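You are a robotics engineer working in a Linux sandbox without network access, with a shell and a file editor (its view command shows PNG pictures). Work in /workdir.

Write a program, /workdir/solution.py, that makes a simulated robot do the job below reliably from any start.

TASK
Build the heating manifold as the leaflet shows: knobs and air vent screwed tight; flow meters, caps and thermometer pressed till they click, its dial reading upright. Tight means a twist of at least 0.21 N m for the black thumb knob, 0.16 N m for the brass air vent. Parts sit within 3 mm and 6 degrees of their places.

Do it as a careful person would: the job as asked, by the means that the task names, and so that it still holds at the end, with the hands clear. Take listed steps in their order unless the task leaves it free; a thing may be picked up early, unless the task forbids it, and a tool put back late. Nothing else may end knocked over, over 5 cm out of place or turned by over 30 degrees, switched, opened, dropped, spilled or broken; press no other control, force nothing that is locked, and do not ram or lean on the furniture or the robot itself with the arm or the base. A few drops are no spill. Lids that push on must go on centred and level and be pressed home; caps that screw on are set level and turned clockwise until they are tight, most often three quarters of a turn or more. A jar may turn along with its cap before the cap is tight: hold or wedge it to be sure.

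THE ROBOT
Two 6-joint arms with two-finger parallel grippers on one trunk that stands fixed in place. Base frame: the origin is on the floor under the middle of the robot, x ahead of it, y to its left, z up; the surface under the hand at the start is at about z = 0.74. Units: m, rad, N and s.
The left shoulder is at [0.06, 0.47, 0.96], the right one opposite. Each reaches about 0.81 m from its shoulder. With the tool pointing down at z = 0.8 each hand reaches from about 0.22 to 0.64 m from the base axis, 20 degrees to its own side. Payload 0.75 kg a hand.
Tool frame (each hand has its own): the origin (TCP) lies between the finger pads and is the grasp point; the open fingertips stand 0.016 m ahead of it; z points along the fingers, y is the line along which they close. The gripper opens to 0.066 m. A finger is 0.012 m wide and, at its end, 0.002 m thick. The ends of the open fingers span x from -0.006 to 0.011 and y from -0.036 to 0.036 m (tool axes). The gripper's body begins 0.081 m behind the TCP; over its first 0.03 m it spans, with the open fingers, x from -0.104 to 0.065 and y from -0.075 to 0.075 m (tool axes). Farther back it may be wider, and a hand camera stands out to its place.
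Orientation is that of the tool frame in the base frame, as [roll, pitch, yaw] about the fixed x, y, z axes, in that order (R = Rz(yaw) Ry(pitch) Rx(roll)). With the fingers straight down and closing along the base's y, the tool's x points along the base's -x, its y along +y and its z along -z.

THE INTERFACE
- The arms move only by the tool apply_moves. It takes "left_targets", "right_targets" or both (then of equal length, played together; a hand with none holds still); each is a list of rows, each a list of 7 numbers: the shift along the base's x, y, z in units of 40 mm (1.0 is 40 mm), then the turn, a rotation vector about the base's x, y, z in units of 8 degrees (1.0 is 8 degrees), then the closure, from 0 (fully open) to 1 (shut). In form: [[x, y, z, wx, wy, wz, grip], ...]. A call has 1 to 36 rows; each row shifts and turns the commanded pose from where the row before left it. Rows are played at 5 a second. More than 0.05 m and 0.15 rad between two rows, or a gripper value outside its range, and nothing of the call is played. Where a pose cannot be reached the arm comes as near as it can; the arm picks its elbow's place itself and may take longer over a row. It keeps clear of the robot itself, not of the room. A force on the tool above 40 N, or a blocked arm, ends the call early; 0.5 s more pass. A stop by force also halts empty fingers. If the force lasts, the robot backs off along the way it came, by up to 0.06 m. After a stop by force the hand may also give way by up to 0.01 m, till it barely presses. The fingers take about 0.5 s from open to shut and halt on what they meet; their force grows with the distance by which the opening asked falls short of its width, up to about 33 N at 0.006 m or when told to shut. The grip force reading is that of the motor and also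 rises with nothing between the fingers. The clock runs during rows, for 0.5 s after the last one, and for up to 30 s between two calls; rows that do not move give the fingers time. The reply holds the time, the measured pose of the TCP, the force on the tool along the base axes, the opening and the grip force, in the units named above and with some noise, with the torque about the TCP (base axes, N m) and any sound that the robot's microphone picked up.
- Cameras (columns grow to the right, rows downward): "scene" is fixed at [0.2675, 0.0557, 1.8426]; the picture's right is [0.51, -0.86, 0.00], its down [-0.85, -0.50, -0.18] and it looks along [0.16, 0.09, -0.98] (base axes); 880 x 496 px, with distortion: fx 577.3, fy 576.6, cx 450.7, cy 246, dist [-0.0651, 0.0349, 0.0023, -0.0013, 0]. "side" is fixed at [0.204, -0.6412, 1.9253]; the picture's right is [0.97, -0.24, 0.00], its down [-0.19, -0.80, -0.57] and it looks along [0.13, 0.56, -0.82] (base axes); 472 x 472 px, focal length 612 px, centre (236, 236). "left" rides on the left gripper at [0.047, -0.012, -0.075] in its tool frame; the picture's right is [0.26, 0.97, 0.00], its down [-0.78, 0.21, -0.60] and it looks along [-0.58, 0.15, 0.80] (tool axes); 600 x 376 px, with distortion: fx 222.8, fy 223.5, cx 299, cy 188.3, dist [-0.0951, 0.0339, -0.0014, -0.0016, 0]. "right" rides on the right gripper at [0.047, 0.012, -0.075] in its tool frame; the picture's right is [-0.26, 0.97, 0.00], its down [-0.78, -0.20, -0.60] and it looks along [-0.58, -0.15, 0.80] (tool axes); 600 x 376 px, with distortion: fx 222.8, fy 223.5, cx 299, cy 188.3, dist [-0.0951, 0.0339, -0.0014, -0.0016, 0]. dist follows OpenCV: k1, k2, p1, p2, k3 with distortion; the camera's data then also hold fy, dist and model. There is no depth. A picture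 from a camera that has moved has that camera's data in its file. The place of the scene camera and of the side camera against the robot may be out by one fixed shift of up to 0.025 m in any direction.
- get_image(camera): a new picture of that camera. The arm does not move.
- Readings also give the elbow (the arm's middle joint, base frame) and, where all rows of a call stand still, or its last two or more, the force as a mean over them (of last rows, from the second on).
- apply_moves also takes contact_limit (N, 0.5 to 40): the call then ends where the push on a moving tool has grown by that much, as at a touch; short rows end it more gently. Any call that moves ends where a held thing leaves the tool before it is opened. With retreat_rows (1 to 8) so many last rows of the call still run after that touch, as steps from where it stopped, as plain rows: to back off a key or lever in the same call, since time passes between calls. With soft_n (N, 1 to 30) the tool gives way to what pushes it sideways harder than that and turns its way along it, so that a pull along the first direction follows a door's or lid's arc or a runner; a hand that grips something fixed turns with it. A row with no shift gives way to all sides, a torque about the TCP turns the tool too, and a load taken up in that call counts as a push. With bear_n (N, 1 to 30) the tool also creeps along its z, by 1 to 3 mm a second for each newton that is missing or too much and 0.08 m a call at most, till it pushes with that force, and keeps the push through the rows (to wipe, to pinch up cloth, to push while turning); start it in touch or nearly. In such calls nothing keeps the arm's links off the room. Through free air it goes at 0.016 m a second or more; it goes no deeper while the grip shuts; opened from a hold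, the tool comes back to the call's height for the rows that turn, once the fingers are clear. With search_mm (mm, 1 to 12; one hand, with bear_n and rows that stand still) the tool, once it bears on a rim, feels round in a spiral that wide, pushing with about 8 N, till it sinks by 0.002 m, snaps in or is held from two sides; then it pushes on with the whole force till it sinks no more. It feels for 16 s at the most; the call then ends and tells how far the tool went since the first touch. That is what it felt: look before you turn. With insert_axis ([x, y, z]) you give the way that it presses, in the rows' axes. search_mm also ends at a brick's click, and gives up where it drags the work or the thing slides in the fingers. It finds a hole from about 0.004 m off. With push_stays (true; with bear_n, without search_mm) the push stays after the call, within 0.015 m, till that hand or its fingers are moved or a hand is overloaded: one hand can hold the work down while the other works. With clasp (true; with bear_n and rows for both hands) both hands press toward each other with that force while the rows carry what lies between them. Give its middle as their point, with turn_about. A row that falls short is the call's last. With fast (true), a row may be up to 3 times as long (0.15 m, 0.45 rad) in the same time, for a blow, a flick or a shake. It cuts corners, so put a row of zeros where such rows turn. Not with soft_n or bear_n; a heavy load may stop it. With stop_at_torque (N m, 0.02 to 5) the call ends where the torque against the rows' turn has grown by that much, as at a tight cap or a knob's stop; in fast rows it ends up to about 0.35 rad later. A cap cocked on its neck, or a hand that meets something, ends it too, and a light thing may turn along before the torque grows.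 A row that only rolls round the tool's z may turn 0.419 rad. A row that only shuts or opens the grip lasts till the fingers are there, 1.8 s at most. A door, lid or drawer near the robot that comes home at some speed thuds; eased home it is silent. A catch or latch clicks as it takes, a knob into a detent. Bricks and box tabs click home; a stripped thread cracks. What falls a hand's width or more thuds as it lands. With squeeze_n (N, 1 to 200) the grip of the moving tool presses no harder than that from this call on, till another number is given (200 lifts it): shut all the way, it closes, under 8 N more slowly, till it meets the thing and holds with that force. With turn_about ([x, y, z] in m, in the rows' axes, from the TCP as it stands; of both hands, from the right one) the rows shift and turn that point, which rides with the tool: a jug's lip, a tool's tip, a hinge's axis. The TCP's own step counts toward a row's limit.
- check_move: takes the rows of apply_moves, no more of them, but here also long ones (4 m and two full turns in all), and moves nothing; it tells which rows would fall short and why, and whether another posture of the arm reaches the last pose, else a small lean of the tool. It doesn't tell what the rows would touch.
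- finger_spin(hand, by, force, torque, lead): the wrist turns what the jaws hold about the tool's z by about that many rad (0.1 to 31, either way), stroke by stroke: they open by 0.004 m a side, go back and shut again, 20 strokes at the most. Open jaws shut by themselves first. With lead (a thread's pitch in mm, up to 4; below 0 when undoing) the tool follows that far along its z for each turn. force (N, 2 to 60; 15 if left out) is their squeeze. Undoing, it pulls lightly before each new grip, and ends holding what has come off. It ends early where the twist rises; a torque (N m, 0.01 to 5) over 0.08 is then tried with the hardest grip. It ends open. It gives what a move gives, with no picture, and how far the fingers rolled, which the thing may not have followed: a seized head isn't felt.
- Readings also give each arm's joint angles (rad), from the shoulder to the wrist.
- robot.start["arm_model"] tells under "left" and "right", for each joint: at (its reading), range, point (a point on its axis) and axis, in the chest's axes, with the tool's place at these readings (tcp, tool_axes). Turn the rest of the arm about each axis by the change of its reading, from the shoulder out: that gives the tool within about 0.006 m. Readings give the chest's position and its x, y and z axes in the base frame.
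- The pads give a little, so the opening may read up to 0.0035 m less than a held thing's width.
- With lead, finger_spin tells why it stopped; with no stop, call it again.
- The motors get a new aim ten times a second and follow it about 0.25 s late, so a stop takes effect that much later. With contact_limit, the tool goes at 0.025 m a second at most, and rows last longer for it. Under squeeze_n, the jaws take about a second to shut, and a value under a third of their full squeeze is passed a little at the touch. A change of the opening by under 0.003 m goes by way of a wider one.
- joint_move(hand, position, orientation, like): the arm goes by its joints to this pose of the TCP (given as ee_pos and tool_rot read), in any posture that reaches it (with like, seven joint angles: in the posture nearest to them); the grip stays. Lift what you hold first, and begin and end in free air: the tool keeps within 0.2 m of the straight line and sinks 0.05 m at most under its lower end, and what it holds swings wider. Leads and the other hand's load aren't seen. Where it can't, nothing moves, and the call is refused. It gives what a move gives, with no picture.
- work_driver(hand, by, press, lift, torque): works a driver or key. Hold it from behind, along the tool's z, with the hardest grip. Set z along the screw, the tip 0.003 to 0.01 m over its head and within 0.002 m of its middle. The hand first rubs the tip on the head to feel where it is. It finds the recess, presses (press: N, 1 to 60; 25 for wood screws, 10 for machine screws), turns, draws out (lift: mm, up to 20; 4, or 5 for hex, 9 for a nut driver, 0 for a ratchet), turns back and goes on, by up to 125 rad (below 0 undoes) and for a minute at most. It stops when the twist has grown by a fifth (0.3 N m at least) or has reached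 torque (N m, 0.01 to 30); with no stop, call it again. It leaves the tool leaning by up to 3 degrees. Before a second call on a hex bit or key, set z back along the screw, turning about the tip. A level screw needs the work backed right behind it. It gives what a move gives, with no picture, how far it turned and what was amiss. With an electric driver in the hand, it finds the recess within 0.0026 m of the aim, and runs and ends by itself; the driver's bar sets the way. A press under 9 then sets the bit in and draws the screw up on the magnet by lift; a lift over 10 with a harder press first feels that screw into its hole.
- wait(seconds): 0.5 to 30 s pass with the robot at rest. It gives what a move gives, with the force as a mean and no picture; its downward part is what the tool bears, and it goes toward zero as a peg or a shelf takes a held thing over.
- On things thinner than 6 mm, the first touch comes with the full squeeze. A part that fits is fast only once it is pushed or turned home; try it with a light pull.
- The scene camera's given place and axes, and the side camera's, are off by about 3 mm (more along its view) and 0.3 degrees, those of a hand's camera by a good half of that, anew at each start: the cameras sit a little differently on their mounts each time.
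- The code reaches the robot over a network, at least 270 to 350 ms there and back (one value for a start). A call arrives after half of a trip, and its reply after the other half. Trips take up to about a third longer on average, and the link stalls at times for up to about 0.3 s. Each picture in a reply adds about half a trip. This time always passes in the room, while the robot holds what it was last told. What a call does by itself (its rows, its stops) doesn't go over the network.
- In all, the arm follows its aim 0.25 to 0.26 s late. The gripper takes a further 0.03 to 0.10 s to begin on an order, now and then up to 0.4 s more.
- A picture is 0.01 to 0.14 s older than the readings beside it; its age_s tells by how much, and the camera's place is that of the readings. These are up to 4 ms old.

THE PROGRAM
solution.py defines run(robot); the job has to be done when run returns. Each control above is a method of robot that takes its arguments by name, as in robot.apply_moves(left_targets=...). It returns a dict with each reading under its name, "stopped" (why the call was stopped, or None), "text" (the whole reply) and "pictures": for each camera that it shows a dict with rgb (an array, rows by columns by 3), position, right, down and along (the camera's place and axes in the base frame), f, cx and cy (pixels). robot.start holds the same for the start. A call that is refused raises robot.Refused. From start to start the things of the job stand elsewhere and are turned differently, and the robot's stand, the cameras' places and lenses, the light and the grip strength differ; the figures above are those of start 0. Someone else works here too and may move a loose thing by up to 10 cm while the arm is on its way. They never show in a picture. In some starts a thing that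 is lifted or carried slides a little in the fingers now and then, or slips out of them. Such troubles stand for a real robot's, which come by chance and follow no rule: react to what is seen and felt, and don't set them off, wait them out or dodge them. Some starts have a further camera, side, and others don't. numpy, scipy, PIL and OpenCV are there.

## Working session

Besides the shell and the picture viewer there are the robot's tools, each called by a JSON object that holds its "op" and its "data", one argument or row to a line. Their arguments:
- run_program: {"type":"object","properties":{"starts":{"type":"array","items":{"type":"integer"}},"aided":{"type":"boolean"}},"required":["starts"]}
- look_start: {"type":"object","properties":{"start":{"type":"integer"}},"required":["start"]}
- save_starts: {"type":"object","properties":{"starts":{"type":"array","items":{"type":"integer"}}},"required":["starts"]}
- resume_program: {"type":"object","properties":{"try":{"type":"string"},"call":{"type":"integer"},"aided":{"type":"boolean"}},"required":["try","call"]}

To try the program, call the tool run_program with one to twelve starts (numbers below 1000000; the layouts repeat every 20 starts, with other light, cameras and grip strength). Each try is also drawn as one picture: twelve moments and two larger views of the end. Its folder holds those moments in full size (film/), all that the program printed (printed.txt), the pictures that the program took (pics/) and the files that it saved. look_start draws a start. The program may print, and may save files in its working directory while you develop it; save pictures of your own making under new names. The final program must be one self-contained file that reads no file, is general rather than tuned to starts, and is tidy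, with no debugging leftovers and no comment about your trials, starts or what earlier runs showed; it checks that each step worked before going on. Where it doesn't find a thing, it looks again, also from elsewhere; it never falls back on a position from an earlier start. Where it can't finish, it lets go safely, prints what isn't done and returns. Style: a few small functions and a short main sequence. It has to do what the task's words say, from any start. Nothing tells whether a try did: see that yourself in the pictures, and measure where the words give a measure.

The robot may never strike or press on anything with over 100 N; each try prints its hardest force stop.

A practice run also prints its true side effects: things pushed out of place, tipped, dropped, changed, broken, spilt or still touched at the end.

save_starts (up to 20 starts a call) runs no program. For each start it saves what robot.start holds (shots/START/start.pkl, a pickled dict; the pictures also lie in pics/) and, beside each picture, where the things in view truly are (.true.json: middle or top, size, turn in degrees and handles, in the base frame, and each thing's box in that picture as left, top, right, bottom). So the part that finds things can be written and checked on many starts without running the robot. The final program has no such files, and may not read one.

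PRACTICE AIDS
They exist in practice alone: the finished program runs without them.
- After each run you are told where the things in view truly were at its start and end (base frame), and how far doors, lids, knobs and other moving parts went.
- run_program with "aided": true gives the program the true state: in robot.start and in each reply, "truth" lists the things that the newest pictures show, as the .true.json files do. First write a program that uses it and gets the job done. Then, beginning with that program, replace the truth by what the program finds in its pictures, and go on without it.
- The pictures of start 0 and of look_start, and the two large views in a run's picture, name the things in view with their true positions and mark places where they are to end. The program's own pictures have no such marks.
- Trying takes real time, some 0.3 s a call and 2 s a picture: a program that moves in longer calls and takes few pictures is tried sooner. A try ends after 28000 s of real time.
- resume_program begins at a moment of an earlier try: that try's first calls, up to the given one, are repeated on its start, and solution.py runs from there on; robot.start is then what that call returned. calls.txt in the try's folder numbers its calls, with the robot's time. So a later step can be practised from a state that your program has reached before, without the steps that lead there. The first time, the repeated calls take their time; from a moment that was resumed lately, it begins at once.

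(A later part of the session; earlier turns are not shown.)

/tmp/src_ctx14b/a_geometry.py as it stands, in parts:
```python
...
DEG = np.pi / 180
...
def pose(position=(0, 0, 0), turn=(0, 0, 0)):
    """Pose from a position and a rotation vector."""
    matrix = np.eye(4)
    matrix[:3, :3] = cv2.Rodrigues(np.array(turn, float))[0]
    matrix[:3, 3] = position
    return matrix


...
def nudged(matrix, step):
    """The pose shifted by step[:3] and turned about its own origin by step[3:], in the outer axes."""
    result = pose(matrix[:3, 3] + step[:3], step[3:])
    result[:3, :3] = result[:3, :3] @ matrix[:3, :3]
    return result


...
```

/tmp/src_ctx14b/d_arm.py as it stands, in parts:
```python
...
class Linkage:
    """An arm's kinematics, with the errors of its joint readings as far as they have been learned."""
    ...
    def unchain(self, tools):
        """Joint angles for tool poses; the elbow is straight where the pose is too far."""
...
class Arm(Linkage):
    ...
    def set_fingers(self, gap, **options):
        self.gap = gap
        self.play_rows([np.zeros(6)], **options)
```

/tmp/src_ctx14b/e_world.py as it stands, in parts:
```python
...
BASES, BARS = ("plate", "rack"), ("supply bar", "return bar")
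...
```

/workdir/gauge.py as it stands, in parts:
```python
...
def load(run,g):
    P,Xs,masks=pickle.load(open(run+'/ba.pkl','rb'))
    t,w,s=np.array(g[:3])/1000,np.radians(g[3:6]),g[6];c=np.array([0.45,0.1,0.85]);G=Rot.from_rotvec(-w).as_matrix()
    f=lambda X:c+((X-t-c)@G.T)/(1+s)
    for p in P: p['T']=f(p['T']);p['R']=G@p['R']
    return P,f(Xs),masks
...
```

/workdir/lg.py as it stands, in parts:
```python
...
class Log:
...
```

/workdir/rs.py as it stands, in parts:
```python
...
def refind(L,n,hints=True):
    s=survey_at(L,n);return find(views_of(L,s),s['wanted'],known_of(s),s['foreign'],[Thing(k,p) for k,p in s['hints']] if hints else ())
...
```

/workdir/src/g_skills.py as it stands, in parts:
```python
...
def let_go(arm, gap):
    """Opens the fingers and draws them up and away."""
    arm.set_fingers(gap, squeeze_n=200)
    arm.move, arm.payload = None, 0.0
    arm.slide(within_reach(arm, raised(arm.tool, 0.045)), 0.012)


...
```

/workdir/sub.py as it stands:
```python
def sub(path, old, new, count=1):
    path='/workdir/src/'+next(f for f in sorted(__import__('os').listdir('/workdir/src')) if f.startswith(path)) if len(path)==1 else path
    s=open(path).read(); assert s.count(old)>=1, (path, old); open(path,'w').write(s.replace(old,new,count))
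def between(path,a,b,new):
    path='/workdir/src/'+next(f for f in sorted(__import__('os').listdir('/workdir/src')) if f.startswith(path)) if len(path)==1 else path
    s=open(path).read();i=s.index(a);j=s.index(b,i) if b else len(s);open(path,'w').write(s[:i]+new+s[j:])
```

{"op": "run_program", "data": {
  "starts": [1300,1311,1302,1303,1304,1305,1306,1307,1308,1309],
  "aided": true
}}

```text
start 1300: the program ran to its end; ended at 343 s after 122 calls; force stops 0; side effects: none; picture: runs/037_start1300/film.png
truly, at the start (base frame, m): red-banded supply bar middle [0.374, 0.113, 0.762], turned -92.0 degrees; blue-banded return bar middle [0.29, 0.049, 0.762], turned -86.0 degrees; clamp bridge middle [0.331, -0.21, 0.747], turned 17.0 degrees; clamp bridge middle [0.5, -0.119, 0.747], turned 98.0 degrees; brass valve insert middle [0.367, 0.492, 0.754], turned -83.0 degrees; brass valve insert middle [0.518, 0.265, 0.754], turned -8.0 degrees; brass valve insert middle [0.428, 0.056, 0.754], turned -10.0 degrees; brass valve insert middle [0.468, 0.516, 0.754], turned -95.0 degrees; black thumb knob middle [0.644, -0.203, 0.749], turned 107.0 degrees; black thumb knob middle [0.64, -0.092, 0.749], turned -36.0 degrees; flow meter middle [0.255, 0.349, 0.769], turned 24.0 degrees; blue valve cap middle [0.515, -0.217, 0.757], turned -168.0 degrees; flow meter middle [0.271, 0.276, 0.769], turned 14.0 degrees; blue valve cap middle [0.639, 0.044, 0.757], turned -170.0 degrees; flow meter middle [0.286, 0.43, 0.769], turned -91.0 degrees; blue valve cap middle [0.41, -0.175, 0.757], turned -148.0 degrees
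truly, at the end (base frame, m): red-banded supply bar middle [0.445, 0.098, 0.776], turned -105.0 degrees; blue-banded return bar middle [0.389, 0.062, 0.762], turned -101.0 degrees; clamp bridge middle [0.331, -0.21, 0.747], turned 17.0 degrees; clamp bridge middle [0.5, -0.119, 0.747], turned 98.0 degrees; brass valve insert middle [0.367, 0.492, 0.754], turned -83.0 degrees; brass valve insert middle [0.518, 0.265, 0.754], turned -8.0 degrees; brass valve insert middle [0.338, 0.071, 0.75], turned 68.0 degrees; brass valve insert middle [0.468, 0.516, 0.754], turned -95.0 degrees; black thumb knob middle [0.644, -0.203, 0.749], turned 107.0 degrees; black thumb knob middle [0.64, -0.092, 0.749], turned -36.0 degrees; flow meter middle [0.255, 0.349, 0.769], turned 24.0 degrees; blue valve cap middle [0.515, -0.217, 0.757], turned -168.0 degrees; flow meter middle [0.271, 0.276, 0.769], turned 14.0 degrees; blue valve cap middle [0.66, 0.413, 0.757], turned 170.0 degrees; flow meter middle [0.286, 0.43, 0.769], turned -91.0 degrees; blue valve cap middle [0.41, -0.175, 0.757], turned -148.0 degrees
calls 122 clock 343 real 396 cpu 55 rss 228

start 1311: the program ran to its end; ended at 337 s after 124 calls; force stops 0; side effects: none; picture: runs/037_start1311/film.png
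truly, at the start (base frame, m): red-banded supply bar middle [0.327, 0.055, 0.762], turned -88.0 degrees; blue-banded return bar middle [0.242, 0.008, 0.762], turned -87.0 degrees; clamp bridge middle [0.276, -0.286, 0.747], turned -4.0 degrees; clamp bridge middle [0.424, -0.185, 0.747], turned 95.0 degrees; brass valve insert middle [0.609, 0.243, 0.754], turned -178.0 degrees; brass valve insert middle [0.318, 0.427, 0.754], turned -57.0 degrees; brass valve insert middle [0.258, 0.187, 0.754], turned -58.0 degrees; brass valve insert middle [0.607, 0.116, 0.754], turned 60.0 degrees; black thumb knob middle [0.586, -0.118, 0.749], turned 112.0 degrees; black thumb knob middle [0.529, -0.164, 0.749], turned 84.0 degrees; flow meter middle [0.372, 0.087, 0.761], turned -18.0 degrees; blue valve cap middle [0.496, -0.235, 0.757], turned 173.0 degrees; flow meter middle [0.497, 0.451, 0.769], turned 35.0 degrees; blue valve cap middle [0.606, -0.343, 0.757], turned 152.0 degrees; flow meter middle [0.5, 0.406, 0.769], turned -128.0 degrees; blue valve cap middle [0.441, -0.31, 0.757], turned 124.0 degrees
truly, at the end (base frame, m): red-banded supply bar middle [0.417, 0.049, 0.77], turned -102.0 degrees; blue-banded return bar middle [0.325, 0.045, 0.757], turned -96.0 degrees; clamp bridge middle [0.276, -0.286, 0.747], turned -4.0 degrees; clamp bridge middle [0.424, -0.185, 0.747], turned 95.0 degrees; brass valve insert middle [0.609, 0.243, 0.754], turned -178.0 degrees; brass valve insert middle [0.318, 0.427, 0.754], turned -57.0 degrees; brass valve insert middle [0.258, 0.187, 0.754], turned -58.0 degrees; brass valve insert middle [0.607, 0.116, 0.754], turned 60.0 degrees; black thumb knob middle [0.586, -0.118, 0.749], turned 112.0 degrees; black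 thumb knob middle [0.529, -0.164, 0.749], turned 84.0 degrees; flow meter middle [0.323, -0.154, 0.769], turned 87.0 degrees; blue valve cap middle [0.496, -0.235, 0.757], turned 173.0 degrees; flow meter middle [0.497, 0.451, 0.769], turned 35.0 degrees; blue valve cap middle [0.606, -0.343, 0.757], turned 152.0 degrees; flow meter middle [0.5, 0.406, 0.769], turned -128.0 degrees; blue valve cap middle [0.441, -0.31, 0.757], turned 124.0 degrees
calls 124 clock 337 real 423 cpu 61 rss 228

start 1302: the program ran to its end; ended at 350 s after 124 calls; force stops 0; side effects: none; picture: runs/037_start1302/film.png
truly, at the start (base frame, m): red-banded supply bar middle [0.322, 0.026, 0.762], turned -91.0 degrees; blue-banded return bar middle [0.242, 0.049, 0.762], turned -94.0 degrees; clamp bridge middle [0.249, -0.18, 0.747], turned 10.0 degrees; clamp bridge middle [0.605, -0.311, 0.747], turned -111.0 degrees; brass valve insert middle [0.253, 0.228, 0.754], turned -71.0 degrees; brass valve insert middle [0.208, 0.268, 0.754], turned 51.0 degrees; brass valve insert middle [0.391, -0.019, 0.754], turned -132.0 degrees; brass valve insert middle [0.605, 0.33, 0.754], turned -6.0 degrees; black thumb knob middle [0.422, -0.164, 0.749], turned -26.0 degrees; black thumb knob middle [0.588, -0.142, 0.749], turned 99.0 degrees; flow meter middle [0.437, 0.39, 0.769], turned -171.0 degrees; blue valve cap middle [0.611, 0.008, 0.757], turned 142.0 degrees; flow meter middle [0.351, 0.194, 0.769], turned -91.0 degrees; blue valve cap middle [0.48, -0.261, 0.757], turned -117.0 degrees; flow meter middle [0.408, 0.217, 0.769], turned -159.0 degrees; blue valve cap middle [0.632, 0.159, 0.757], turned 14.0 degrees
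truly, at the end (base frame, m): red-banded supply bar middle [0.429, 0.043, 0.779], turned -91.0 degrees; blue-banded return bar middle [0.419, 0.055, 0.823], turned -91.0 degrees; clamp bridge middle [0.249, -0.18, 0.747], turned 10.0 degrees; clamp bridge middle [0.605, -0.311, 0.747], turned -111.0 degrees; brass valve insert middle [0.253, 0.228, 0.754], turned -71.0 degrees; brass valve insert middle [0.208, 0.268, 0.754], turned 51.0 degrees; brass valve insert middle [0.391, -0.019, 0.754], turned -132.0 degrees; brass valve insert middle [0.605, 0.33, 0.754], turned -6.0 degrees; black thumb knob middle [0.422, -0.164, 0.749], turned -26.0 degrees; black thumb knob middle [0.588, -0.142, 0.749], turned 99.0 degrees; flow meter middle [0.437, 0.39, 0.769], turned -171.0 degrees; blue valve cap middle [0.334, -0.177, 0.757], turned -70.0 degrees; flow meter middle [0.351, 0.194, 0.769], turned -91.0 degrees; blue valve cap middle [0.48, -0.261, 0.757], turned -117.0 degrees; flow meter middle [0.408, 0.217, 0.769], turned -159.0 degrees; blue valve cap middle [0.632, 0.159, 0.757], turned 14.0 degrees
calls 124 clock 350 real 535 cpu 98 rss 245

start 1303: the program ran to its end; ended at 304 s after 102 calls; force stops 0; side effects: none; picture: runs/037_start1303/film.png
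truly, at the start (base frame, m): red-banded supply bar middle [0.394, 0.005, 0.762], turned -82.0 degrees; blue-banded return bar middle [0.306, 0.05, 0.762], turned -90.0 degrees; clamp bridge middle [0.276, -0.23, 0.747], turned -30.0 degrees; clamp bridge middle [0.52, -0.241, 0.747], turned 97.0 degrees; brass valve insert middle [0.405, 0.402, 0.754], turned 64.0 degrees; brass valve insert middle [0.332, 0.383, 0.754], turned -138.0 degrees; brass valve insert middle [0.374, 0.172, 0.754], turned 180.0 degrees; brass valve insert middle [0.475, 0.452, 0.754], turned 6.0 degrees; black thumb knob middle [0.445, -0.176, 0.749], turned -81.0 degrees; black thumb knob middle [0.384, -0.259, 0.749], turned 173.0 degrees; flow meter middle [0.38, 0.409, 0.75], turned -14.0 degrees; blue valve cap middle [0.626, -0.181, 0.757], turned -179.0 degrees; flow meter middle [0.532, 0.43, 0.769], turned -173.0 degrees; blue valve cap middle [0.577, -0.142, 0.757], turned 128.0 degrees; flow meter middle [0.643, 0.345, 0.769], turned 153.0 degrees; blue valve cap middle [0.524, -0.159, 0.757], turned -115.0 degrees
truly, at the end (base frame, m): red-banded supply bar middle [0.638, 0.042, 0.762], turned -84.0 degrees; blue-banded return bar middle [0.486, 0.049, 0.794], turned -89.0 degrees; clamp bridge middle [0.276, -0.23, 0.747], turned -30.0 degrees; clamp bridge middle [0.52, -0.241, 0.747], turned 97.0 degrees; brass valve insert middle [0.405, 0.402, 0.754], turned 64.0 degrees; brass valve insert middle [0.332, 0.383, 0.754], turned -138.0 degrees; brass valve insert middle [0.374, 0.172, 0.754], turned 180.0 degrees; brass valve insert middle [0.475, 0.452, 0.754], turned 6.0 degrees; black thumb knob middle [0.445, -0.176, 0.749], turned -81.0 degrees; black thumb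 knob middle [0.384, -0.259, 0.749], turned 173.0 degrees; flow meter middle [0.38, 0.409, 0.75], turned -14.0 degrees; blue valve cap middle [0.626, -0.181, 0.757], turned -179.0 degrees; flow meter middle [0.532, 0.43, 0.769], turned -173.0 degrees; blue valve cap middle [0.577, -0.142, 0.757], turned 128.0 degrees; flow meter middle [0.643, 0.345, 0.769], turned 153.0 degrees; blue valve cap middle [0.524, -0.159, 0.757], turned -115.0 degrees
calls 102 clock 304 real 384 cpu 55 rss 223

start 1304: the program ran to its end; ended at 415 s after 129 calls; force stops 0; side effects: mf leaflet is still touched; picture: runs/037_start1304/film.png
truly, at the start (base frame, m): red-banded supply bar middle [0.314, 0.036, 0.762], turned -90.0 degrees; blue-banded return bar middle [0.246, 0.059, 0.762], turned 91.0 degrees; clamp bridge middle [0.367, -0.154, 0.747], turned 66.0 degrees; clamp bridge middle [0.327, -0.27, 0.747], turned -173.0 degrees; brass valve insert middle [0.59, 0.295, 0.754], turned 33.0 degrees; brass valve insert middle [0.451, 0.457, 0.754], turned -77.0 degrees; brass valve insert middle [0.39, 0.063, 0.754], turned -169.0 degrees; brass valve insert middle [0.585, 0.1, 0.754], turned 66.0 degrees; black thumb knob middle [0.422, -0.269, 0.749], turned -29.0 degrees; black thumb knob middle [0.493, -0.192, 0.749], turned 75.0 degrees; flow meter middle [0.469, 0.379, 0.769], turned 153.0 degrees; blue valve cap middle [0.267, -0.266, 0.757], turned 56.0 degrees; flow meter middle [0.424, 0.409, 0.769], turned 80.0 degrees; blue valve cap middle [0.236, -0.143, 0.757], turned -24.0 degrees; flow meter middle [0.613, 0.427, 0.769], turned 150.0 degrees; blue valve cap middle [0.605, 0.049, 0.757], turned 1.0 degrees
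truly, at the end (base frame, m): red-banded supply bar middle [0.522, 0.05, 0.781], turned -90.0 degrees; blue-banded return bar middle [0.334, 0.089, 0.763], turned -148.0 degrees; clamp bridge middle [0.367, -0.154, 0.747], turned 66.0 degrees; clamp bridge middle [0.327, -0.27, 0.747], turned -173.0 degrees; brass valve insert middle [0.59, 0.295, 0.754], turned 33.0 degrees; brass valve insert middle [0.451, 0.457, 0.754], turned -77.0 degrees; brass valve insert middle [0.39, 0.063, 0.754], turned -169.0 degrees; brass valve insert middle [0.585, 0.1, 0.754], turned 66.0 degrees; black thumb knob middle [0.422, -0.269, 0.749], turned -29.0 degrees; black thumb knob middle [0.493, -0.192, 0.749], turned 75.0 degrees; flow meter middle [0.469, 0.379, 0.769], turned 153.0 degrees; blue valve cap middle [0.267, -0.266, 0.757], turned 56.0 degrees; flow meter middle [0.424, 0.409, 0.769], turned 80.0 degrees; blue valve cap middle [0.236, -0.143, 0.757], turned -24.0 degrees; flow meter middle [0.613, 0.427, 0.769], turned 150.0 degrees; blue valve cap middle [0.605, 0.049, 0.757], turned 1.0 degrees
 aside)] + self.glimpses
                                                                       ~~~~~~~~~^^^^^^^^^^^^
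  File "solution.py", line 1463, in tour
    travel(arm, within_reach(arm, grasp((x + aside[0], y + aside[1], TOUR_HEIGHT), heading, tilt)), OPEN_AIR)
    ~~~~~~^^^^^^^^^^^^^^^^^^^^^^^^^^^^^^^^^^^^^^^^^^^^^^^^^^^^^^^^^^^^^^^^^^^^^^^^^^^^^^^^^^^^^^^^^^^^^^^^^^^
  File "solution.py", line 1942, in g
    try: r=f(*a,**k)
           ~^^^^^^^^
  File "solution.py", line 1387, in travel
    raise Trouble(f"the {arm.name} hand fell short")
<run_path>.Trouble: the left hand fell short

calls 129 clock 415 real 539 cpu 110 rss 266

start 1305: the program ran to its end; ended at 353 s after 128 calls; force stops 0; side effects: none; picture: runs/037_start1305/film.png
truly, at the start (base frame, m): red-banded supply bar middle [0.335, 0.05, 0.762], turned -90.0 degrees; blue-banded return bar middle [0.257, -0.023, 0.762], turned 96.0 degrees; clamp bridge middle [0.383, -0.002, 0.747], turned -1.0 degrees; clamp bridge middle [0.235, -0.253, 0.747], turned 8.0 degrees; brass valve insert middle [0.42, 0.372, 0.754], turned 102.0 degrees; brass valve insert middle [0.23, 0.221, 0.754], turned -21.0 degrees; brass valve insert middle [0.608, 0.254, 0.754], turned -49.0 degrees; brass valve insert middle [0.432, 0.216, 0.754], turned -96.0 degrees; black thumb knob middle [0.671, -0.175, 0.749], turned -138.0 degrees; black thumb knob middle [0.437, -0.287, 0.749], turned -67.0 degrees; flow meter middle [0.59, 0.404, 0.769], turned 95.0 degrees; blue valve cap middle [0.439, -0.176, 0.757], turned 142.0 degrees; flow meter middle [0.538, 0.404, 0.75], turned 2.0 degrees; blue valve cap middle [0.317, -0.255, 0.757], turned -176.0 degrees; flow meter middle [0.224, 0.35, 0.769], turned -68.0 degrees; blue valve cap middle [0.602, 0.151, 0.757], turned 69.0 degrees
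truly, at the end (base frame, m): red-banded supply bar middle [0.522, 0.054, 0.799], turned -94.0 degrees; blue-banded return bar middle [0.343, 0.074, 0.77], turned -130.0 degrees; clamp bridge middle [0.304, 0.085, 0.747], turned -17.0 degrees; clamp bridge middle [0.235, -0.253, 0.747], turned 8.0 degrees; brass valve insert middle [0.42, 0.372, 0.754], turned 102.0 degrees; brass valve insert middle [0.23, 0.221, 0.754], turned -21.0 degrees; brass valve insert middle [0.608, 0.254, 0.754], turned -49.0 degrees; brass valve insert middle [0.432, 0.216, 0.754], turned -96.0 degrees; black thumb knob middle [0.671, -0.175, 0.749], turned -138.0 degrees; black thumb knob middle [0.437, -0.287, 0.749], turned -67.0 degrees; flow meter middle [0.59, 0.404, 0.769], turned 95.0 degrees; blue valve cap middle [0.439, -0.176, 0.757], turned 142.0 degrees; flow meter middle [0.538, 0.404, 0.75], turned 2.0 degrees; blue valve cap middle [0.317, -0.255, 0.757], turned -176.0 degrees; flow meter middle [0.224, 0.35, 0.769], turned -68.0 degrees; blue valve cap middle [0.602, 0.151, 0.757], turned 69.0 degrees
calls 128 clock 353 real 517 cpu 96 rss 245

start 1306: the program ran to its end; ended at 343 s after 126 calls; force stops 0; side effects: none; picture: runs/037_start1306/film.png
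truly, at the start (base frame, m): red-banded supply bar middle [0.344, 0.049, 0.762], turned -86.0 degrees; blue-banded return bar middle [0.26, 0.065, 0.762], turned -90.0 degrees; clamp bridge middle [0.516, -0.218, 0.747], turned -94.0 degrees; clamp bridge middle [0.335, -0.191, 0.747], turned -97.0 degrees; brass valve insert middle [0.205, 0.057, 0.754], turned -101.0 degrees; brass valve insert middle [0.623, 0.253, 0.754], turned -47.0 degrees; brass valve insert middle [0.309, 0.501, 0.754], turned -20.0 degrees; brass valve insert middle [0.523, 0.213, 0.754], turned 58.0 degrees; black thumb knob middle [0.366, -0.134, 0.749], turned 6.0 degrees; black thumb knob middle [0.357, -0.303, 0.749], turned -147.0 degrees; flow meter middle [0.248, 0.421, 0.769], turned -38.0 degrees; blue valve cap middle [0.598, 0.027, 0.757], turned 145.0 degrees; flow meter middle [0.37, 0.22, 0.769], turned -107.0 degrees; blue valve cap middle [0.308, -0.139, 0.757], turned 33.0 degrees; flow meter middle [0.45, 0.419, 0.769], turned 36.0 degrees; blue valve cap middle [0.595, -0.101, 0.757], turned -137.0 degrees
truly, at the end (base frame, m): red-banded supply bar middle [0.52, 0.054, 0.8], turned -92.0 degrees; blue-banded return bar middle [0.462, 0.033, 0.798], turned -89.0 degrees; clamp bridge middle [0.516, -0.218, 0.747], turned -94.0 degrees; clamp bridge middle [0.335, -0.191, 0.747], turned -97.0 degrees; brass valve insert middle [0.205, 0.057, 0.754], turned -101.0 degrees; brass valve insert middle [0.623, 0.253, 0.754], turned -47.0 degrees; brass valve insert middle [0.309, 0.501, 0.754], turned -20.0 degrees; brass valve insert middle [0.523, 0.213, 0.754], turned 58.0 degrees; black thumb knob middle [0.366, -0.134, 0.749], turned 6.0 degrees; black thumb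 knob middle [0.357, -0.303, 0.749], turned -147.0 degrees; flow meter middle [0.248, 0.421, 0.769], turned -38.0 degrees; blue valve cap middle [0.617, 0.336, 0.757], turned 105.0 degrees; flow meter middle [0.37, 0.22, 0.769], turned -107.0 degrees; blue valve cap middle [0.308, -0.139, 0.757], turned 33.0 degrees; flow meter middle [0.45, 0.419, 0.769], turned 36.0 degrees; blue valve cap middle [0.595, -0.101, 0.757], turned -137.0 degrees
calls 126 clock 342 real 497 cpu 98 rss 242

start 1307: the program ran to its end; ended at 300 s after 104 calls; force stops 0; side effects: none; picture: runs/037_start1307/film.png
truly, at the start (base frame, m): red-banded supply bar middle [0.345, 0.018, 0.762], turned -82.0 degrees; blue-banded return bar middle [0.241, -0.008, 0.762], turned -86.0 degrees; clamp bridge middle [0.476, -0.214, 0.747], turned -101.0 degrees; clamp bridge middle [0.323, -0.3, 0.747], turned -73.0 degrees; brass valve insert middle [0.271, 0.172, 0.754], turned 29.0 degrees; brass valve insert middle [0.606, 0.409, 0.754], turned 110.0 degrees; brass valve insert middle [0.594, 0.073, 0.754], turned -20.0 degrees; brass valve insert middle [0.536, 0.378, 0.754], turned 16.0 degrees; black thumb knob middle [0.66, -0.233, 0.749], turned 109.0 degrees; black thumb knob middle [0.262, -0.186, 0.749], turned 58.0 degrees; flow meter middle [0.219, 0.218, 0.769], turned 98.0 degrees; blue valve cap middle [0.575, -0.315, 0.757], turned 44.0 degrees; flow meter middle [0.629, 0.263, 0.769], turned -68.0 degrees; blue valve cap middle [0.327, -0.222, 0.757], turned -132.0 degrees; flow meter middle [0.29, 0.422, 0.769], turned -170.0 degrees; blue valve cap middle [0.685, -0.136, 0.757], turned -21.0 degrees
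truly, at the end (base frame, m): red-banded supply bar middle [0.507, 0.053, 0.797], turned -89.0 degrees; blue-banded return bar middle [0.325, 0.011, 0.762], turned -88.0 degrees; clamp bridge middle [0.476, -0.214, 0.747], turned -101.0 degrees; clamp bridge middle [0.323, -0.3, 0.747], turned -73.0 degrees; brass valve insert middle [0.271, 0.172, 0.754], turned 29.0 degrees; brass valve insert middle [0.606, 0.409, 0.754], turned 110.0 degrees; brass valve insert middle [0.594, 0.073, 0.754], turned -20.0 degrees; brass valve insert middle [0.536, 0.378, 0.754], turned 16.0 degrees; black thumb knob middle [0.66, -0.233, 0.749], turned 109.0 degrees; black thumb knob middle [0.262, -0.186, 0.749], turned 58.0 degrees; flow meter middle [0.219, 0.218, 0.769], turned 98.0 degrees; blue valve cap middle [0.575, -0.315, 0.757], turned 44.0 degrees; flow meter middle [0.629, 0.263, 0.769], turned -68.0 degrees; blue valve cap middle [0.327, -0.222, 0.757], turned -132.0 degrees; flow meter middle [0.29, 0.422, 0.769], turned -170.0 degrees; blue valve cap middle [0.685, -0.136, 0.757], turned -21.0 degrees
calls 104 clock 300 real 483 cpu 95 rss 252

start 1308: the program ran to its end; ended at 366 s after 131 calls; force stops 0; side effects: none; picture: runs/037_start1308/film.png
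truly, at the start (base frame, m): red-banded supply bar middle [0.329, 0.072, 0.762], turned -90.0 degrees; blue-banded return bar middle [0.247, 0.051, 0.762], turned -93.0 degrees; clamp bridge middle [0.223, -0.217, 0.747], turned 175.0 degrees; clamp bridge middle [0.361, -0.24, 0.747], turned -27.0 degrees; brass valve insert middle [0.349, 0.419, 0.754], turned 175.0 degrees; brass valve insert middle [0.403, 0.424, 0.754], turned -29.0 degrees; brass valve insert middle [0.708, 0.256, 0.754], turned -25.0 degrees; brass valve insert middle [0.383, 0.041, 0.754], turned 158.0 degrees; black thumb knob middle [0.542, -0.308, 0.749], turned -164.0 degrees; black thumb knob middle [0.292, -0.174, 0.749], turned -5.0 degrees; flow meter middle [0.308, 0.481, 0.769], turned 169.0 degrees; blue valve cap middle [0.325, -0.12, 0.757], turned -62.0 degrees; flow meter middle [0.307, 0.414, 0.769], turned -156.0 degrees; blue valve cap middle [0.605, 0.024, 0.757], turned -154.0 degrees; flow meter middle [0.589, 0.163, 0.769], turned -44.0 degrees; blue valve cap middle [0.637, -0.161, 0.757], turned -179.0 degrees
truly, at the end (base frame, m): red-banded supply bar middle [0.507, 0.053, 0.798], turned -88.0 degrees; blue-banded return bar middle [0.412, 0.052, 0.798], turned -91.0 degrees; clamp bridge middle [0.223, -0.217, 0.747], turned 175.0 degrees; clamp bridge middle [0.361, -0.24, 0.747], turned -27.0 degrees; brass valve insert middle [0.349, 0.419, 0.754], turned 175.0 degrees; brass valve insert middle [0.403, 0.424, 0.754], turned -29.0 degrees; brass valve insert middle [0.708, 0.256, 0.754], turned -25.0 degrees; brass valve insert middle [0.383, 0.041, 0.754], turned 158.0 degrees; black thumb knob middle [0.542, -0.308, 0.749], turned -164.0 degrees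; black thumb knob middle [0.292, -0.174, 0.749], turned -5.0 degrees; flow meter middle [0.308, 0.481, 0.769], turned 169.0 degrees; blue valve cap middle [0.325, -0.12, 0.757], turned -62.0 degrees; flow meter middle [0.307, 0.414, 0.769], turned -156.0 degrees; blue valve cap middle [0.49, 0.416, 0.757], turned 5.0 degrees; flow meter middle [0.589, 0.163, 0.769], turned -44.0 degrees; blue valve cap middle [0.637, -0.161, 0.757], turned -179.0 degrees
calls 131 clock 365 real 421 cpu 55 rss 229

start 1309: the program ran to its end; ended at 362 s after 127 calls; force stops 0; side effects: none; picture: runs/037_start1309/film.png
truly, at the start (base frame, m): red-banded supply bar middle [0.348, 0.096, 0.762], turned -91.0 degrees; blue-banded return bar middle [0.259, 0.123, 0.762], turned -84.0 degrees; clamp bridge middle [0.515, -0.198, 0.747], turned 1.0 degrees; clamp bridge middle [0.621, -0.225, 0.747], turned 171.0 degrees; brass valve insert middle [0.319, 0.473, 0.754], turned -137.0 degrees; brass valve insert middle [0.579, 0.185, 0.754], turned 174.0 degrees; brass valve insert middle [0.207, 0.379, 0.754], turned 93.0 degrees; brass valve insert middle [0.615, 0.341, 0.754], turned -139.0 degrees; black thumb knob middle [0.358, -0.162, 0.749], turned 127.0 degrees; black thumb knob middle [0.605, -0.015, 0.749], turned 150.0 degrees; flow meter middle [0.374, 0.453, 0.769], turned 35.0 degrees; blue valve cap middle [0.314, -0.259, 0.757], turned 83.0 degrees; flow meter middle [0.595, 0.267, 0.769], turned 149.0 degrees; blue valve cap middle [0.442, -0.122, 0.757], turned -58.0 degrees; flow meter middle [0.212, 0.33, 0.769], turned -154.0 degrees; blue valve cap middle [0.569, -0.121, 0.757], turned 100.0 degrees
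truly, at the end (base frame, m): red-banded supply bar middle [0.506, 0.1, 0.795], turned -90.0 degrees; blue-banded return bar middle [0.432, 0.103, 0.798], turned -88.0 degrees; clamp bridge middle [0.515, -0.198, 0.747], turned 1.0 degrees; clamp bridge middle [0.621, -0.225, 0.747], turned 171.0 degrees; brass valve insert middle [0.319, 0.473, 0.754], turned -137.0 degrees; brass valve insert middle [0.579, 0.185, 0.754], turned 174.0 degrees; brass valve insert middle [0.207, 0.379, 0.754], turned 93.0 degrees; brass valve insert middle [0.615, 0.341, 0.754], turned -139.0 degrees; black thumb knob middle [0.358, -0.162, 0.749], turned 127.0 degrees; black thumb knob middle [0.496, 0.555, 0.749], turned -30.0 degrees; flow meter middle [0.374, 0.453, 0.769], turned 35.0 degrees; blue valve cap middle [0.314, -0.259, 0.757], turned 83.0 degrees; flow meter middle [0.595, 0.267, 0.769], turned 149.0 degrees; blue valve cap middle [0.442, -0.122, 0.757], turned -58.0 degrees; flow meter middle [0.212, 0.33, 0.769], turned -154.0 degrees; blue valve cap middle [0.569, -0.121, 0.757], turned 100.0 degrees
calls 127 clock 362 real 421 cpu 56 rss 229
```

```bash
cd /workdir; ./ll 037 1304 108 130 150 | tail -22; python3 - <<'E'
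import pickle,numpy as np,glob
np.set_printoptions(precision=2,suppress=True,linewidth=200)
D=pickle.load(open('runs/037_start1304/log.pkl','rb'));C=D['calls']
for n,name,kw,r in C[-6:]:
    if name=='apply_moves': print(n,len(kw.get('left_targets',[])),np.array(r['left_ee_pos']),np.array(r['left_joint angles']),r['left_ft_force'],r['stopped'])
print(C[-1][3]['text'][:600])
print([ (s['n']) for s in D['surveys']])
for f in sorted(glob.glob('runs/037_*')):
    C=pickle.load(open(f+'/log.pkl','rb'))['calls'];T={}
    for c in C:
        for t in c[3].get('truth',[]):
            if 'bar' in t['name']: T[t['name'][:3]]=t
    print(f[-4:],[l.split('row')[1].strip() for l in open(f+'/log.txt') if 'DROP' in l],*['%s %s y%.0f t%s z%s |'%(k,t['centre'],t['yaw'],t['tilt'],t['foot_top_z']) for k,t in T.items()])
E
```

```text
109 fit#66 assembly 0.43/0.60 [1.3 0.5 0.4|0.1 -0.1 -0.1]
110 travel R (260 -285.2 917.3|0 -10 y-90) -> [-0.6 1.4 -4|0.9 0.6 -0.2]
111 fit#67 assembly 0.34/0.68 [1.2 1.4 1.7|0.2 -0.2 0.1]
112 travel R (224.8 -140 917.3|-10 0 y180) -> [-1.4 1.1 3.3|1.8 0.1 0.4]
113 fit#68 assembly 0.44/0.45 [-0.6 0.1 -0.7|-0.1 0.1 0.2]
114 travel R (9.3 -226.6 1008 y-79) -> [2.4 -1.3 -5|0.4 -1.1 -0.5]
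115 travel L (391 179.2 918.6|11.4 -9.6 y140) -> [2 -0.9 8.6|-0.5 -0.5 0.5]
116 fit#69 assembly 0.38/0.73 [0.4 0.4 -0.1|0 0 0.2]
117 travel L (480 189.4 918.7|0 -20 y90) -> [0.1 0.6 4.3|0.5 -1.6 -0.6]
118 fit#70 assembly 0.39/0.87 [0.2 0.9 0.5|-0.1 0 0.1]
119 travel L (540.5 59.7 918.7|17.2 -9.8 y150) -> [-0.5 0.5 8.8|-2.9 -0.7 0.4]
120 fit#71 assembly 0.28/0.23 [-0.5 -1.3 0.2|-0.2 0.1 0.1]
121 travel L (544.2 312.4 917.3|-8.6 -5 y-150) -> [0.3 3 8.6|-4.2 -10.2 2.5]
122 fit#72 assembly 0.67/0.06 [-0.2 -0.2 0.6|0 0 0]
123 travel L (502.4 364.2 917.3|-5 -8.6 y-120) -> [-22.7 6.2 4.4|-3.9 -23.6 7.8]
124 fit#73 assembly 0.00/0.00 [0 0 0|0 0 0]
125 travel L (542.4 361.4 918.3|4.3 2.5 y-150) -> [0.6 -3.2 -3.5|-4.9 -26.4 -2.6]
126 fit#74 assembly 0.00/0.00 [0 0 0|0 0 0]
127 !! apply_moves None | left hand out of reach, approached as far as the arm can: row 15 (row 15: joint 5 at its end (1 is at the shoulder); short b
128 !! apply_moves None | left hand out of reach, approached as far as the arm can: row 11 (row 11: joint 2 at its end (1 is at the shoulder); short b
129 !! apply_moves None | left hand out of reach, approached as far as the arm can: row 1 (row 1: joint 2 at its end (1 is at the shoulder); short by 
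129 TROUBLE in travel : the left hand fell short
125 18 [0.56 0.37 0.92] [ 0.21  1.05  0.    0.36 -0.05  2.12  0.77] [7.7, -1.4, -3.1] None
127 36 [0.5  0.29 0.94] [0.34 0.95 0.   0.55 0.12 2.2  0.37] [20.7, -7.5, -0.2] None
128 36 [0.72 0.17 0.86] [ 0.57  1.23  0.    0.42 -0.76  0.87  0.73] [0.9, -1.2, 2.4] None
129 11 [0.73 0.17 0.86] [ 0.57  1.23  0.    0.43 -0.78  0.85  0.75] [4.1, -3.3, 2.9] None
clock: 414.8
left_ee_pos: [0.7267, 0.1698, 0.8634]
left_tool_rot: [2.756, 0.885, 2.806]
left_ft_force: [4.1, -3.3, 2.9]
left_moment: [-0.02, 0.18, 0.13]
left_gripper_width: 0.0657
left_grip_force: 0.0
left_joint angles: [0.569, 1.225, 0.0, 0.428, -0.78, 0.855, 0.749]
left_elbow: [0.3183, 0.3047, 1.0054]
left hand out of reach, approached as far as the arm can: row 1 (row 1: joint 2 at its end (1 is at the shoulder); short by 0.032 m and 0.122 rad)
right_ee_pos: [0.0286, -0.2077, 1.0057]
right_tool_rot: [-3.094, 0.018, -1.419]
right_ft_force: [-0.3, -0.5, 0.6]
right_moment: [-0.01, 0.03, -0.01]
[37, 98]
1300 ['11 of 19', '9 of 16'] red [0.445, 0.098, 0.776] y-105 t23 z[0.734, 0.818] | blu [0.389, 0.062, 0.762] y-101 t0 z[0.74, 0.784] |
1302 ['11 of 16', '14 of 17'] red [0.429, 0.043, 0.779] y-91 t91 z[0.75, 0.808] | blu [0.419, 0.055, 0.823] y-91 t3 z[0.794, 0.851] |
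1303 ['12 of 16', '17 of 17'] red [0.638, 0.042, 0.762] y-84 t0 z[0.74, 0.784] | blu [0.486, 0.049, 0.794] y-89 t28 z[0.764, 0.824] |
1304 ['12 of 16', '27 of 44'] red [0.522, 0.05, 0.781] y-90 t155 z[0.751, 0.81] | blu [0.334, 0.089, 0.763] y-148 t127 z[0.72, 0.807] |
1305 ['14 of 17', '31 of 40'] red [0.522, 0.054, 0.799] y-94 t71 z[0.764, 0.833] | blu [0.343, 0.074, 0.77] y-130 t82 z[0.728, 0.812] |
1306 ['14 of 16', '16 of 17'] red [0.52, 0.054, 0.8] y-92 t64 z[0.764, 0.836] | blu [0.462, 0.033, 0.798] y-89 t90 z[0.776, 0.821] |
1307 ['14 of 15', '9 of 16'] red [0.507, 0.053, 0.797] y-89 t10 z[0.767, 0.827] | blu [0.325, 0.011, 0.762] y-88 t0 z[0.74, 0.784] |
1308 ['18 of 19', '13 of 17'] red [0.507, 0.053, 0.798] y-88 t16 z[0.765, 0.831] | blu [0.412, 0.052, 0.798] y-91 t0 z[0.776, 0.82] |
1309 ['16 of 16', '16 of 18'] red [0.506, 0.1, 0.795] y-90 t35 z[0.764, 0.826] | blu [0.432, 0.103, 0.798] y-88 t14 z[0.766, 0.83] |
1311 ['11 of 17', '11 of 16'] red [0.417, 0.049, 0.77] y-102 t137 z[0.733, 0.807] | blu [0.325, 0.045, 0.757] y-96 t133 z[0.726, 0.789] |
```

```bash
cd /workdir; cat core.py; python3 - <<'E'
exec(open('core.py').read())
import pickle
np.set_printoptions(precision=2,suppress=True,linewidth=200)
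D=pickle.load(open('runs/037_start1304/log.pkl','rb'));C=D['calls'];L=Linkage(D['start'],'left')
print([np.round(np.r_[e[:12]/DEG,e[12:]*1000],1) for e in D['surveys'][-1]['errors']][1])
prev=None
for n,name,kw,r in C[112:]:
    if name!='apply_moves': continue
    T=pose(r['left_ee_pos'],Rotation.from_euler('xyz',r['left_tool_rot']).as_rotvec())
    if prev is not None and 'left_targets' in kw:
        P=prev
        for row in kw['left_targets']: P=nudged(P,np.r_[np.array(row[:3])*.04,np.array(row[3:6])*8*DEG])
        print(n,len(kw['left_targets']),'cmd',L.unchain(P),'got',L.unchain(T))
    prev=T
E
```

```text
import glob
exec(''.join(open(f).read() for f in sorted(glob.glob('/workdir/src/[a-h]_*.py'))))
from dev import camR,save,start,truth,Rot,pickle
def campose(p,R=None,T=None):
    M=np.eye(4);M[:3,:3]=camR(p) if R is None else R;M[:3,3]=p['position'] if T is None else T;return M
def draw(view,items,scale=2,crop=None,gamma=0.8,dot=2):
    im=cv2.resize((255*(view.picture['rgb']/255.)**gamma).astype(np.uint8),None,fx=scale,fy=scale,interpolation=cv2.INTER_CUBIC)
    for k,(m,T) in enumerate(items):
        o=Outline(view,m,T,3000)
        for p,r in zip(o.pixels,o.rim):
            q=((p+0.5)*scale-0.5).round().astype(int); im[q[1]:q[1]+dot,q[0]:q[0]+dot]=(0,255,0) if r else (255,0,255)
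    if crop is not None: im=im[max(0,int(crop[1]*scale)):int(crop[3]*scale),max(0,int(crop[0]*scale)):int(crop[2]*scale)]
    return np.ascontiguousarray(im[...,::-1])
def shape_fit(make,par,obs,free=None,rounds=(2,2,1.5,1.2,1,0.8,0.8,0.7),sig=1.0):
    """obs: list of [view,place,prior,guess]; joint fit of shape parameters and poses"""
    par=dict(par);keys=free or list(par);p0=dict(par)
    for reach in rounds:
        m=make(par);D=[]
        for k in keys:
            m2=make({**par,k:par[k]+1e-3}); D.append((m2.points-m.points)/1e-3 if m2.points.shape==m.points.shape else 0*m.points)
        D=np.stack(D,-1);n=len(keys);H=np.eye(n)/sig**2*0.1;g=-0.1*np.array([par[k]-p0[k] for k in keys])/sig**2;back=[]
        for ob in obs:
            v,T,pr,G=ob;o=Outline(v,m,T,800)
            if len(o.index)<12: back.append(None);continue
            off,w=o.offsets(v,reach);A=np.einsum('ni,nij->nj',o.normals,o.motion);B=np.einsum('nj,njk->nk',A[:,:3]@T[:3,:3],D[o.index]);w=w*min(1,o.stride/8)/0.25
            S=np.linalg.inv(pr+1e-14*np.eye(6));Haa=(A.T*w)@A+S;Hab=(A.T*w)@B;ga=(A.T*w)@off-S@difference(T,G);K=np.linalg.inv(Haa)
            H+=(B.T*w)@B-Hab.T@K@Hab;g+=(B.T*w)@off-Hab.T@K@ga;back.append((K,Hab,ga))
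        dx=np.linalg.solve(H,g)
        for k,d in zip(keys,dx): par[k]+=d
        for ob,b in zip(obs,back):
            if b: ob[1]=nudged(ob[1],b[0]@(b[2]-b[1]@dx))
    sd=np.sqrt(np.diag(np.linalg.inv(H)))
    print(', '.join('%s=%.2f(%.2f)'%(k,par[k],s) for k,s in zip(keys,sd)))
    return par
CAM={'left':(( 0.047,-0.012,-0.075)),'right':(0.047,0.012,-0.075)}
def toolpose(r,h):
    M=np.eye(4);M[:3,:3]=Rot.from_euler('xyz',r[h+'_tool_rot']).as_matrix();M[:3,3]=r[h+'_ee_pos'];return M
def group_fit(make,par,groups,free=None,rounds=(3,2,2,1.5,1.2,1,0.8,0.8),sig=1.0):
    """groups: [[(view,arg),...],place,prior,guess]"""
    par=dict(par);keys=free or list(par);p0=dict(par)
    for reach in rounds:
        cache={};n=len(keys);H=np.eye(n)/sig**2*0.1;g=-0.1*np.array([par[k]-p0[k] for k in keys])/sig**2;back=[]
        for ob in groups:
            vs,T,pr,G=ob;S=np.linalg.inv(pr+1e-14*np.eye(6));Haa=S.copy();Hab=np.zeros((6,n));ga=-S@difference(T,G)
            for v,arg in vs:
                if arg not in cache:
                    m=make(par,arg);D=[]
                    for k in keys:
                        m2=make({**par,k:par[k]+1e-3},arg); D.append((m2.points-m.points)/1e-3 if m2.points.shape==m.points.shape else 0*m.points)
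                    cache[arg]=m,np.stack(D,-1)
                m,D=cache[arg];o=Outline(v,m,T,800)
                if len(o.index)<12: continue
                off,w=o.offsets(v,reach);A=np.einsum('ni,nij->nj',o.normals,o.motion);B=np.einsum('nj,njk->nk',A[:,:3]@T[:3,:3],D[o.index]);w=w*min(1,o.stride/8)/0.25
                Haa+=(A.T*w)@A;Hab+=(A.T*w)@B;ga+=(A.T*w)@off;H+=(B.T*w)@B;g+=(B.T*w)@off
            K=np.linalg.inv(Haa);H-=Hab.T@K@Hab;g-=Hab.T@K@ga;back.append((K,Hab,ga))
        dx=np.linalg.solve(H,g)
        for k,d in zip(keys,dx): par[k]+=d
        for ob,b in zip(groups,back): ob[1]=nudged(ob[1],b[0]@(b[2]-b[1]@dx))
    sd=np.sqrt(np.diag(np.linalg.inv(H)))
    print(', '.join('%s=%.2f(%.2f)'%(k,par[k],s) for k,s in zip(keys,sd)))
    return par
MOUNT={h:np.array([[s*0.256,-0.7758,-0.5767,0.0473],[0.9667,s*0.2054,s*0.1527,-s*0.0124],[0,-0.5966,0.8025,-0.0755],[0,0,0,1]]) for h,s in(('left',1),('right',-1))}
[ -0.2  -0.6   0.6   0.4   0.3  -1.    0.   -0.    0.1   0.    0.1  -0.1 -15.4  -6.2   0.2]
115 25 cmd [ 0.69  0.25  1.78 -0.    0.86 -0.  ] got [ 0.69  0.25  1.79 -0.    0.85 -0.01]
117 18 cmd [ 0.44  0.52  1.36  0.36  1.15 -1.24] got [ 0.44  0.52  1.35  0.36  1.15 -1.23]
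119 20 cmd [ 0.71  0.96  0.55 -0.09  1.31  0.21] got [ 0.72  0.98  0.52 -0.1   1.33  0.2 ]
121 20 cmd [0.26 1.   0.45 0.11 1.98 0.8 ] got [0.27 1.02 0.45 0.09 1.98 0.8 ]
123 18 cmd [0.16 1.03 0.48 0.15 2.12 1.17] got [0.17 1.03 0.47 0.15 2.13 1.17]
125 18 cmd [ 0.22  1.04  0.39 -0.06  2.11  0.78] got [ 0.21  1.05  0.37 -0.05  2.12  0.77]
127 36 cmd [ 0.06  0.53  2.48  0.19  2.6  -0.09] got [0.34 0.95 0.55 0.12 2.2  0.37]
128 36 cmd [ 0.59  0.98  1.1  -0.79  0.67  0.59] got [ 0.57  1.22  0.42 -0.76  0.87  0.73]
129 11 cmd [ 0.56  1.03  0.97 -2.1   0.5   2.36] got [ 0.57  1.23  0.43 -0.78  0.85  0.75]
```

```bash
cd /workdir; python3 - <<'E'
exec(open('sub.py').read())
sub('g','''    arm.set_fingers(gap, squeeze_n=200)
    arm.move, arm.payload = None, 0.0
''','''    arm.move, arm.payload = None, 0.0
    arm.set_fingers(gap, squeeze_n=200)
''')
E
cat > t_bar.py <<'E'
# python3 t_bar.py RUN ... : find the dropped bars in the last logged survey, compare with the truth; saves v/bar<start>.pkl
exec(open('rs.py').read())
for run in A:
    L=Log(run);s=L.surveys[-1];t=time.process_time();T={}
    for c in L.calls:
        for x in c[3].get('truth',[]):
            if 'bar' in x['name']: T[x['name'].split('banded ')[1]]=x
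    F=refind(L,s['n']);out=[]
    for k in BARS:
        f=[f for f in F if f.kind==k];x=T[k]
        out.append('%s true(%.0f %.0f %.0f t%d) -> %s'%(k[:3],*np.array(x['centre'])*1000,x['tilt'],name(f[0])[6:]+' roll%.0f'%np.degrees(np.arctan2(-f[0].place[2,0],f[0].place[2,2])) if f else None))
    print(run,'%d/%d %.0fs'%(len(F),len(s['wanted']),time.process_time()-t),'off',np.round(s['errors'][1][12:14]*1000),' | '.join(out),flush=True)
    pickle.dump([(f.kind,f.place,f.score) for f in F],open('v/bar%s.pkl'%run[-4:],'wb'))
E
cat > tb.sh <<'E'
(python3 ${1:-t_bar.py} 037_1300 037_1302 037_1303 037_1304 037_1305 > /tmp/o1 2>&1 & python3 ${1:-t_bar.py} 037_1306 037_1307 037_1308 037_1309 037_1311 > /tmp/o2 2>&1; wait); cat /tmp/o1 /tmp/o2
E
time sh tb.sh
```

```text
037_1300 20/20 32s off [-12. -10.] sup true(445 98 776 t23) -> (434 90 776 l22)0.54 roll-22 | ret true(389 62 762 t0) -> (377 55 762 l0)0.59 roll0
037_1302 18/20 70s off [4. 3.] sup true(429 43 779 t91) -> None | ret true(419 55 823 t3) -> None
037_1303 18/20 51s off [6. 6.] sup true(638 42 762 t0) -> (637 55 762 l0)0.60 roll-0 | ret true(486 49 794 t28) -> None
037_1304 19/19 34s off [-15.  -6.] sup true(522 50 781 t155) -> None | ret true(334 89 763 t127) -> (311 90 775 l42)0.33 roll-42
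037_1305 18/20 72s off [-13. -15.] sup true(522 54 799 t71) -> None | ret true(343 74 770 t82) -> None
037_1306 18/20 47s off [-10.   7.] sup true(520 54 800 t64) -> None | ret true(462 33 798 t90) -> None
037_1307 20/20 34s off [18. 13.] sup true(507 53 797 t10) -> (539 67 794 l9)0.48 roll-9 | ret true(325 11 762 t0) -> (342 24 762 l0)0.55 roll0
037_1308 20/20 49s off [ -8. -16.] sup true(507 53 798 t16) -> (504 41 797 l15)0.57 roll15 | ret true(412 52 798 t0) -> (410 41 796 l1)0.51 roll-0
037_1309 18/20 41s off [-12. -11.] sup true(506 100 795 t35) -> None | ret true(432 103 798 t14) -> None
037_1311 18/20 39s off [ 5. -7.] sup true(417 49 770 t137) -> None | ret true(325 45 757 t133) -> None
real	4m21.318s
user	7m46.868s
sys	0m2.223s
```

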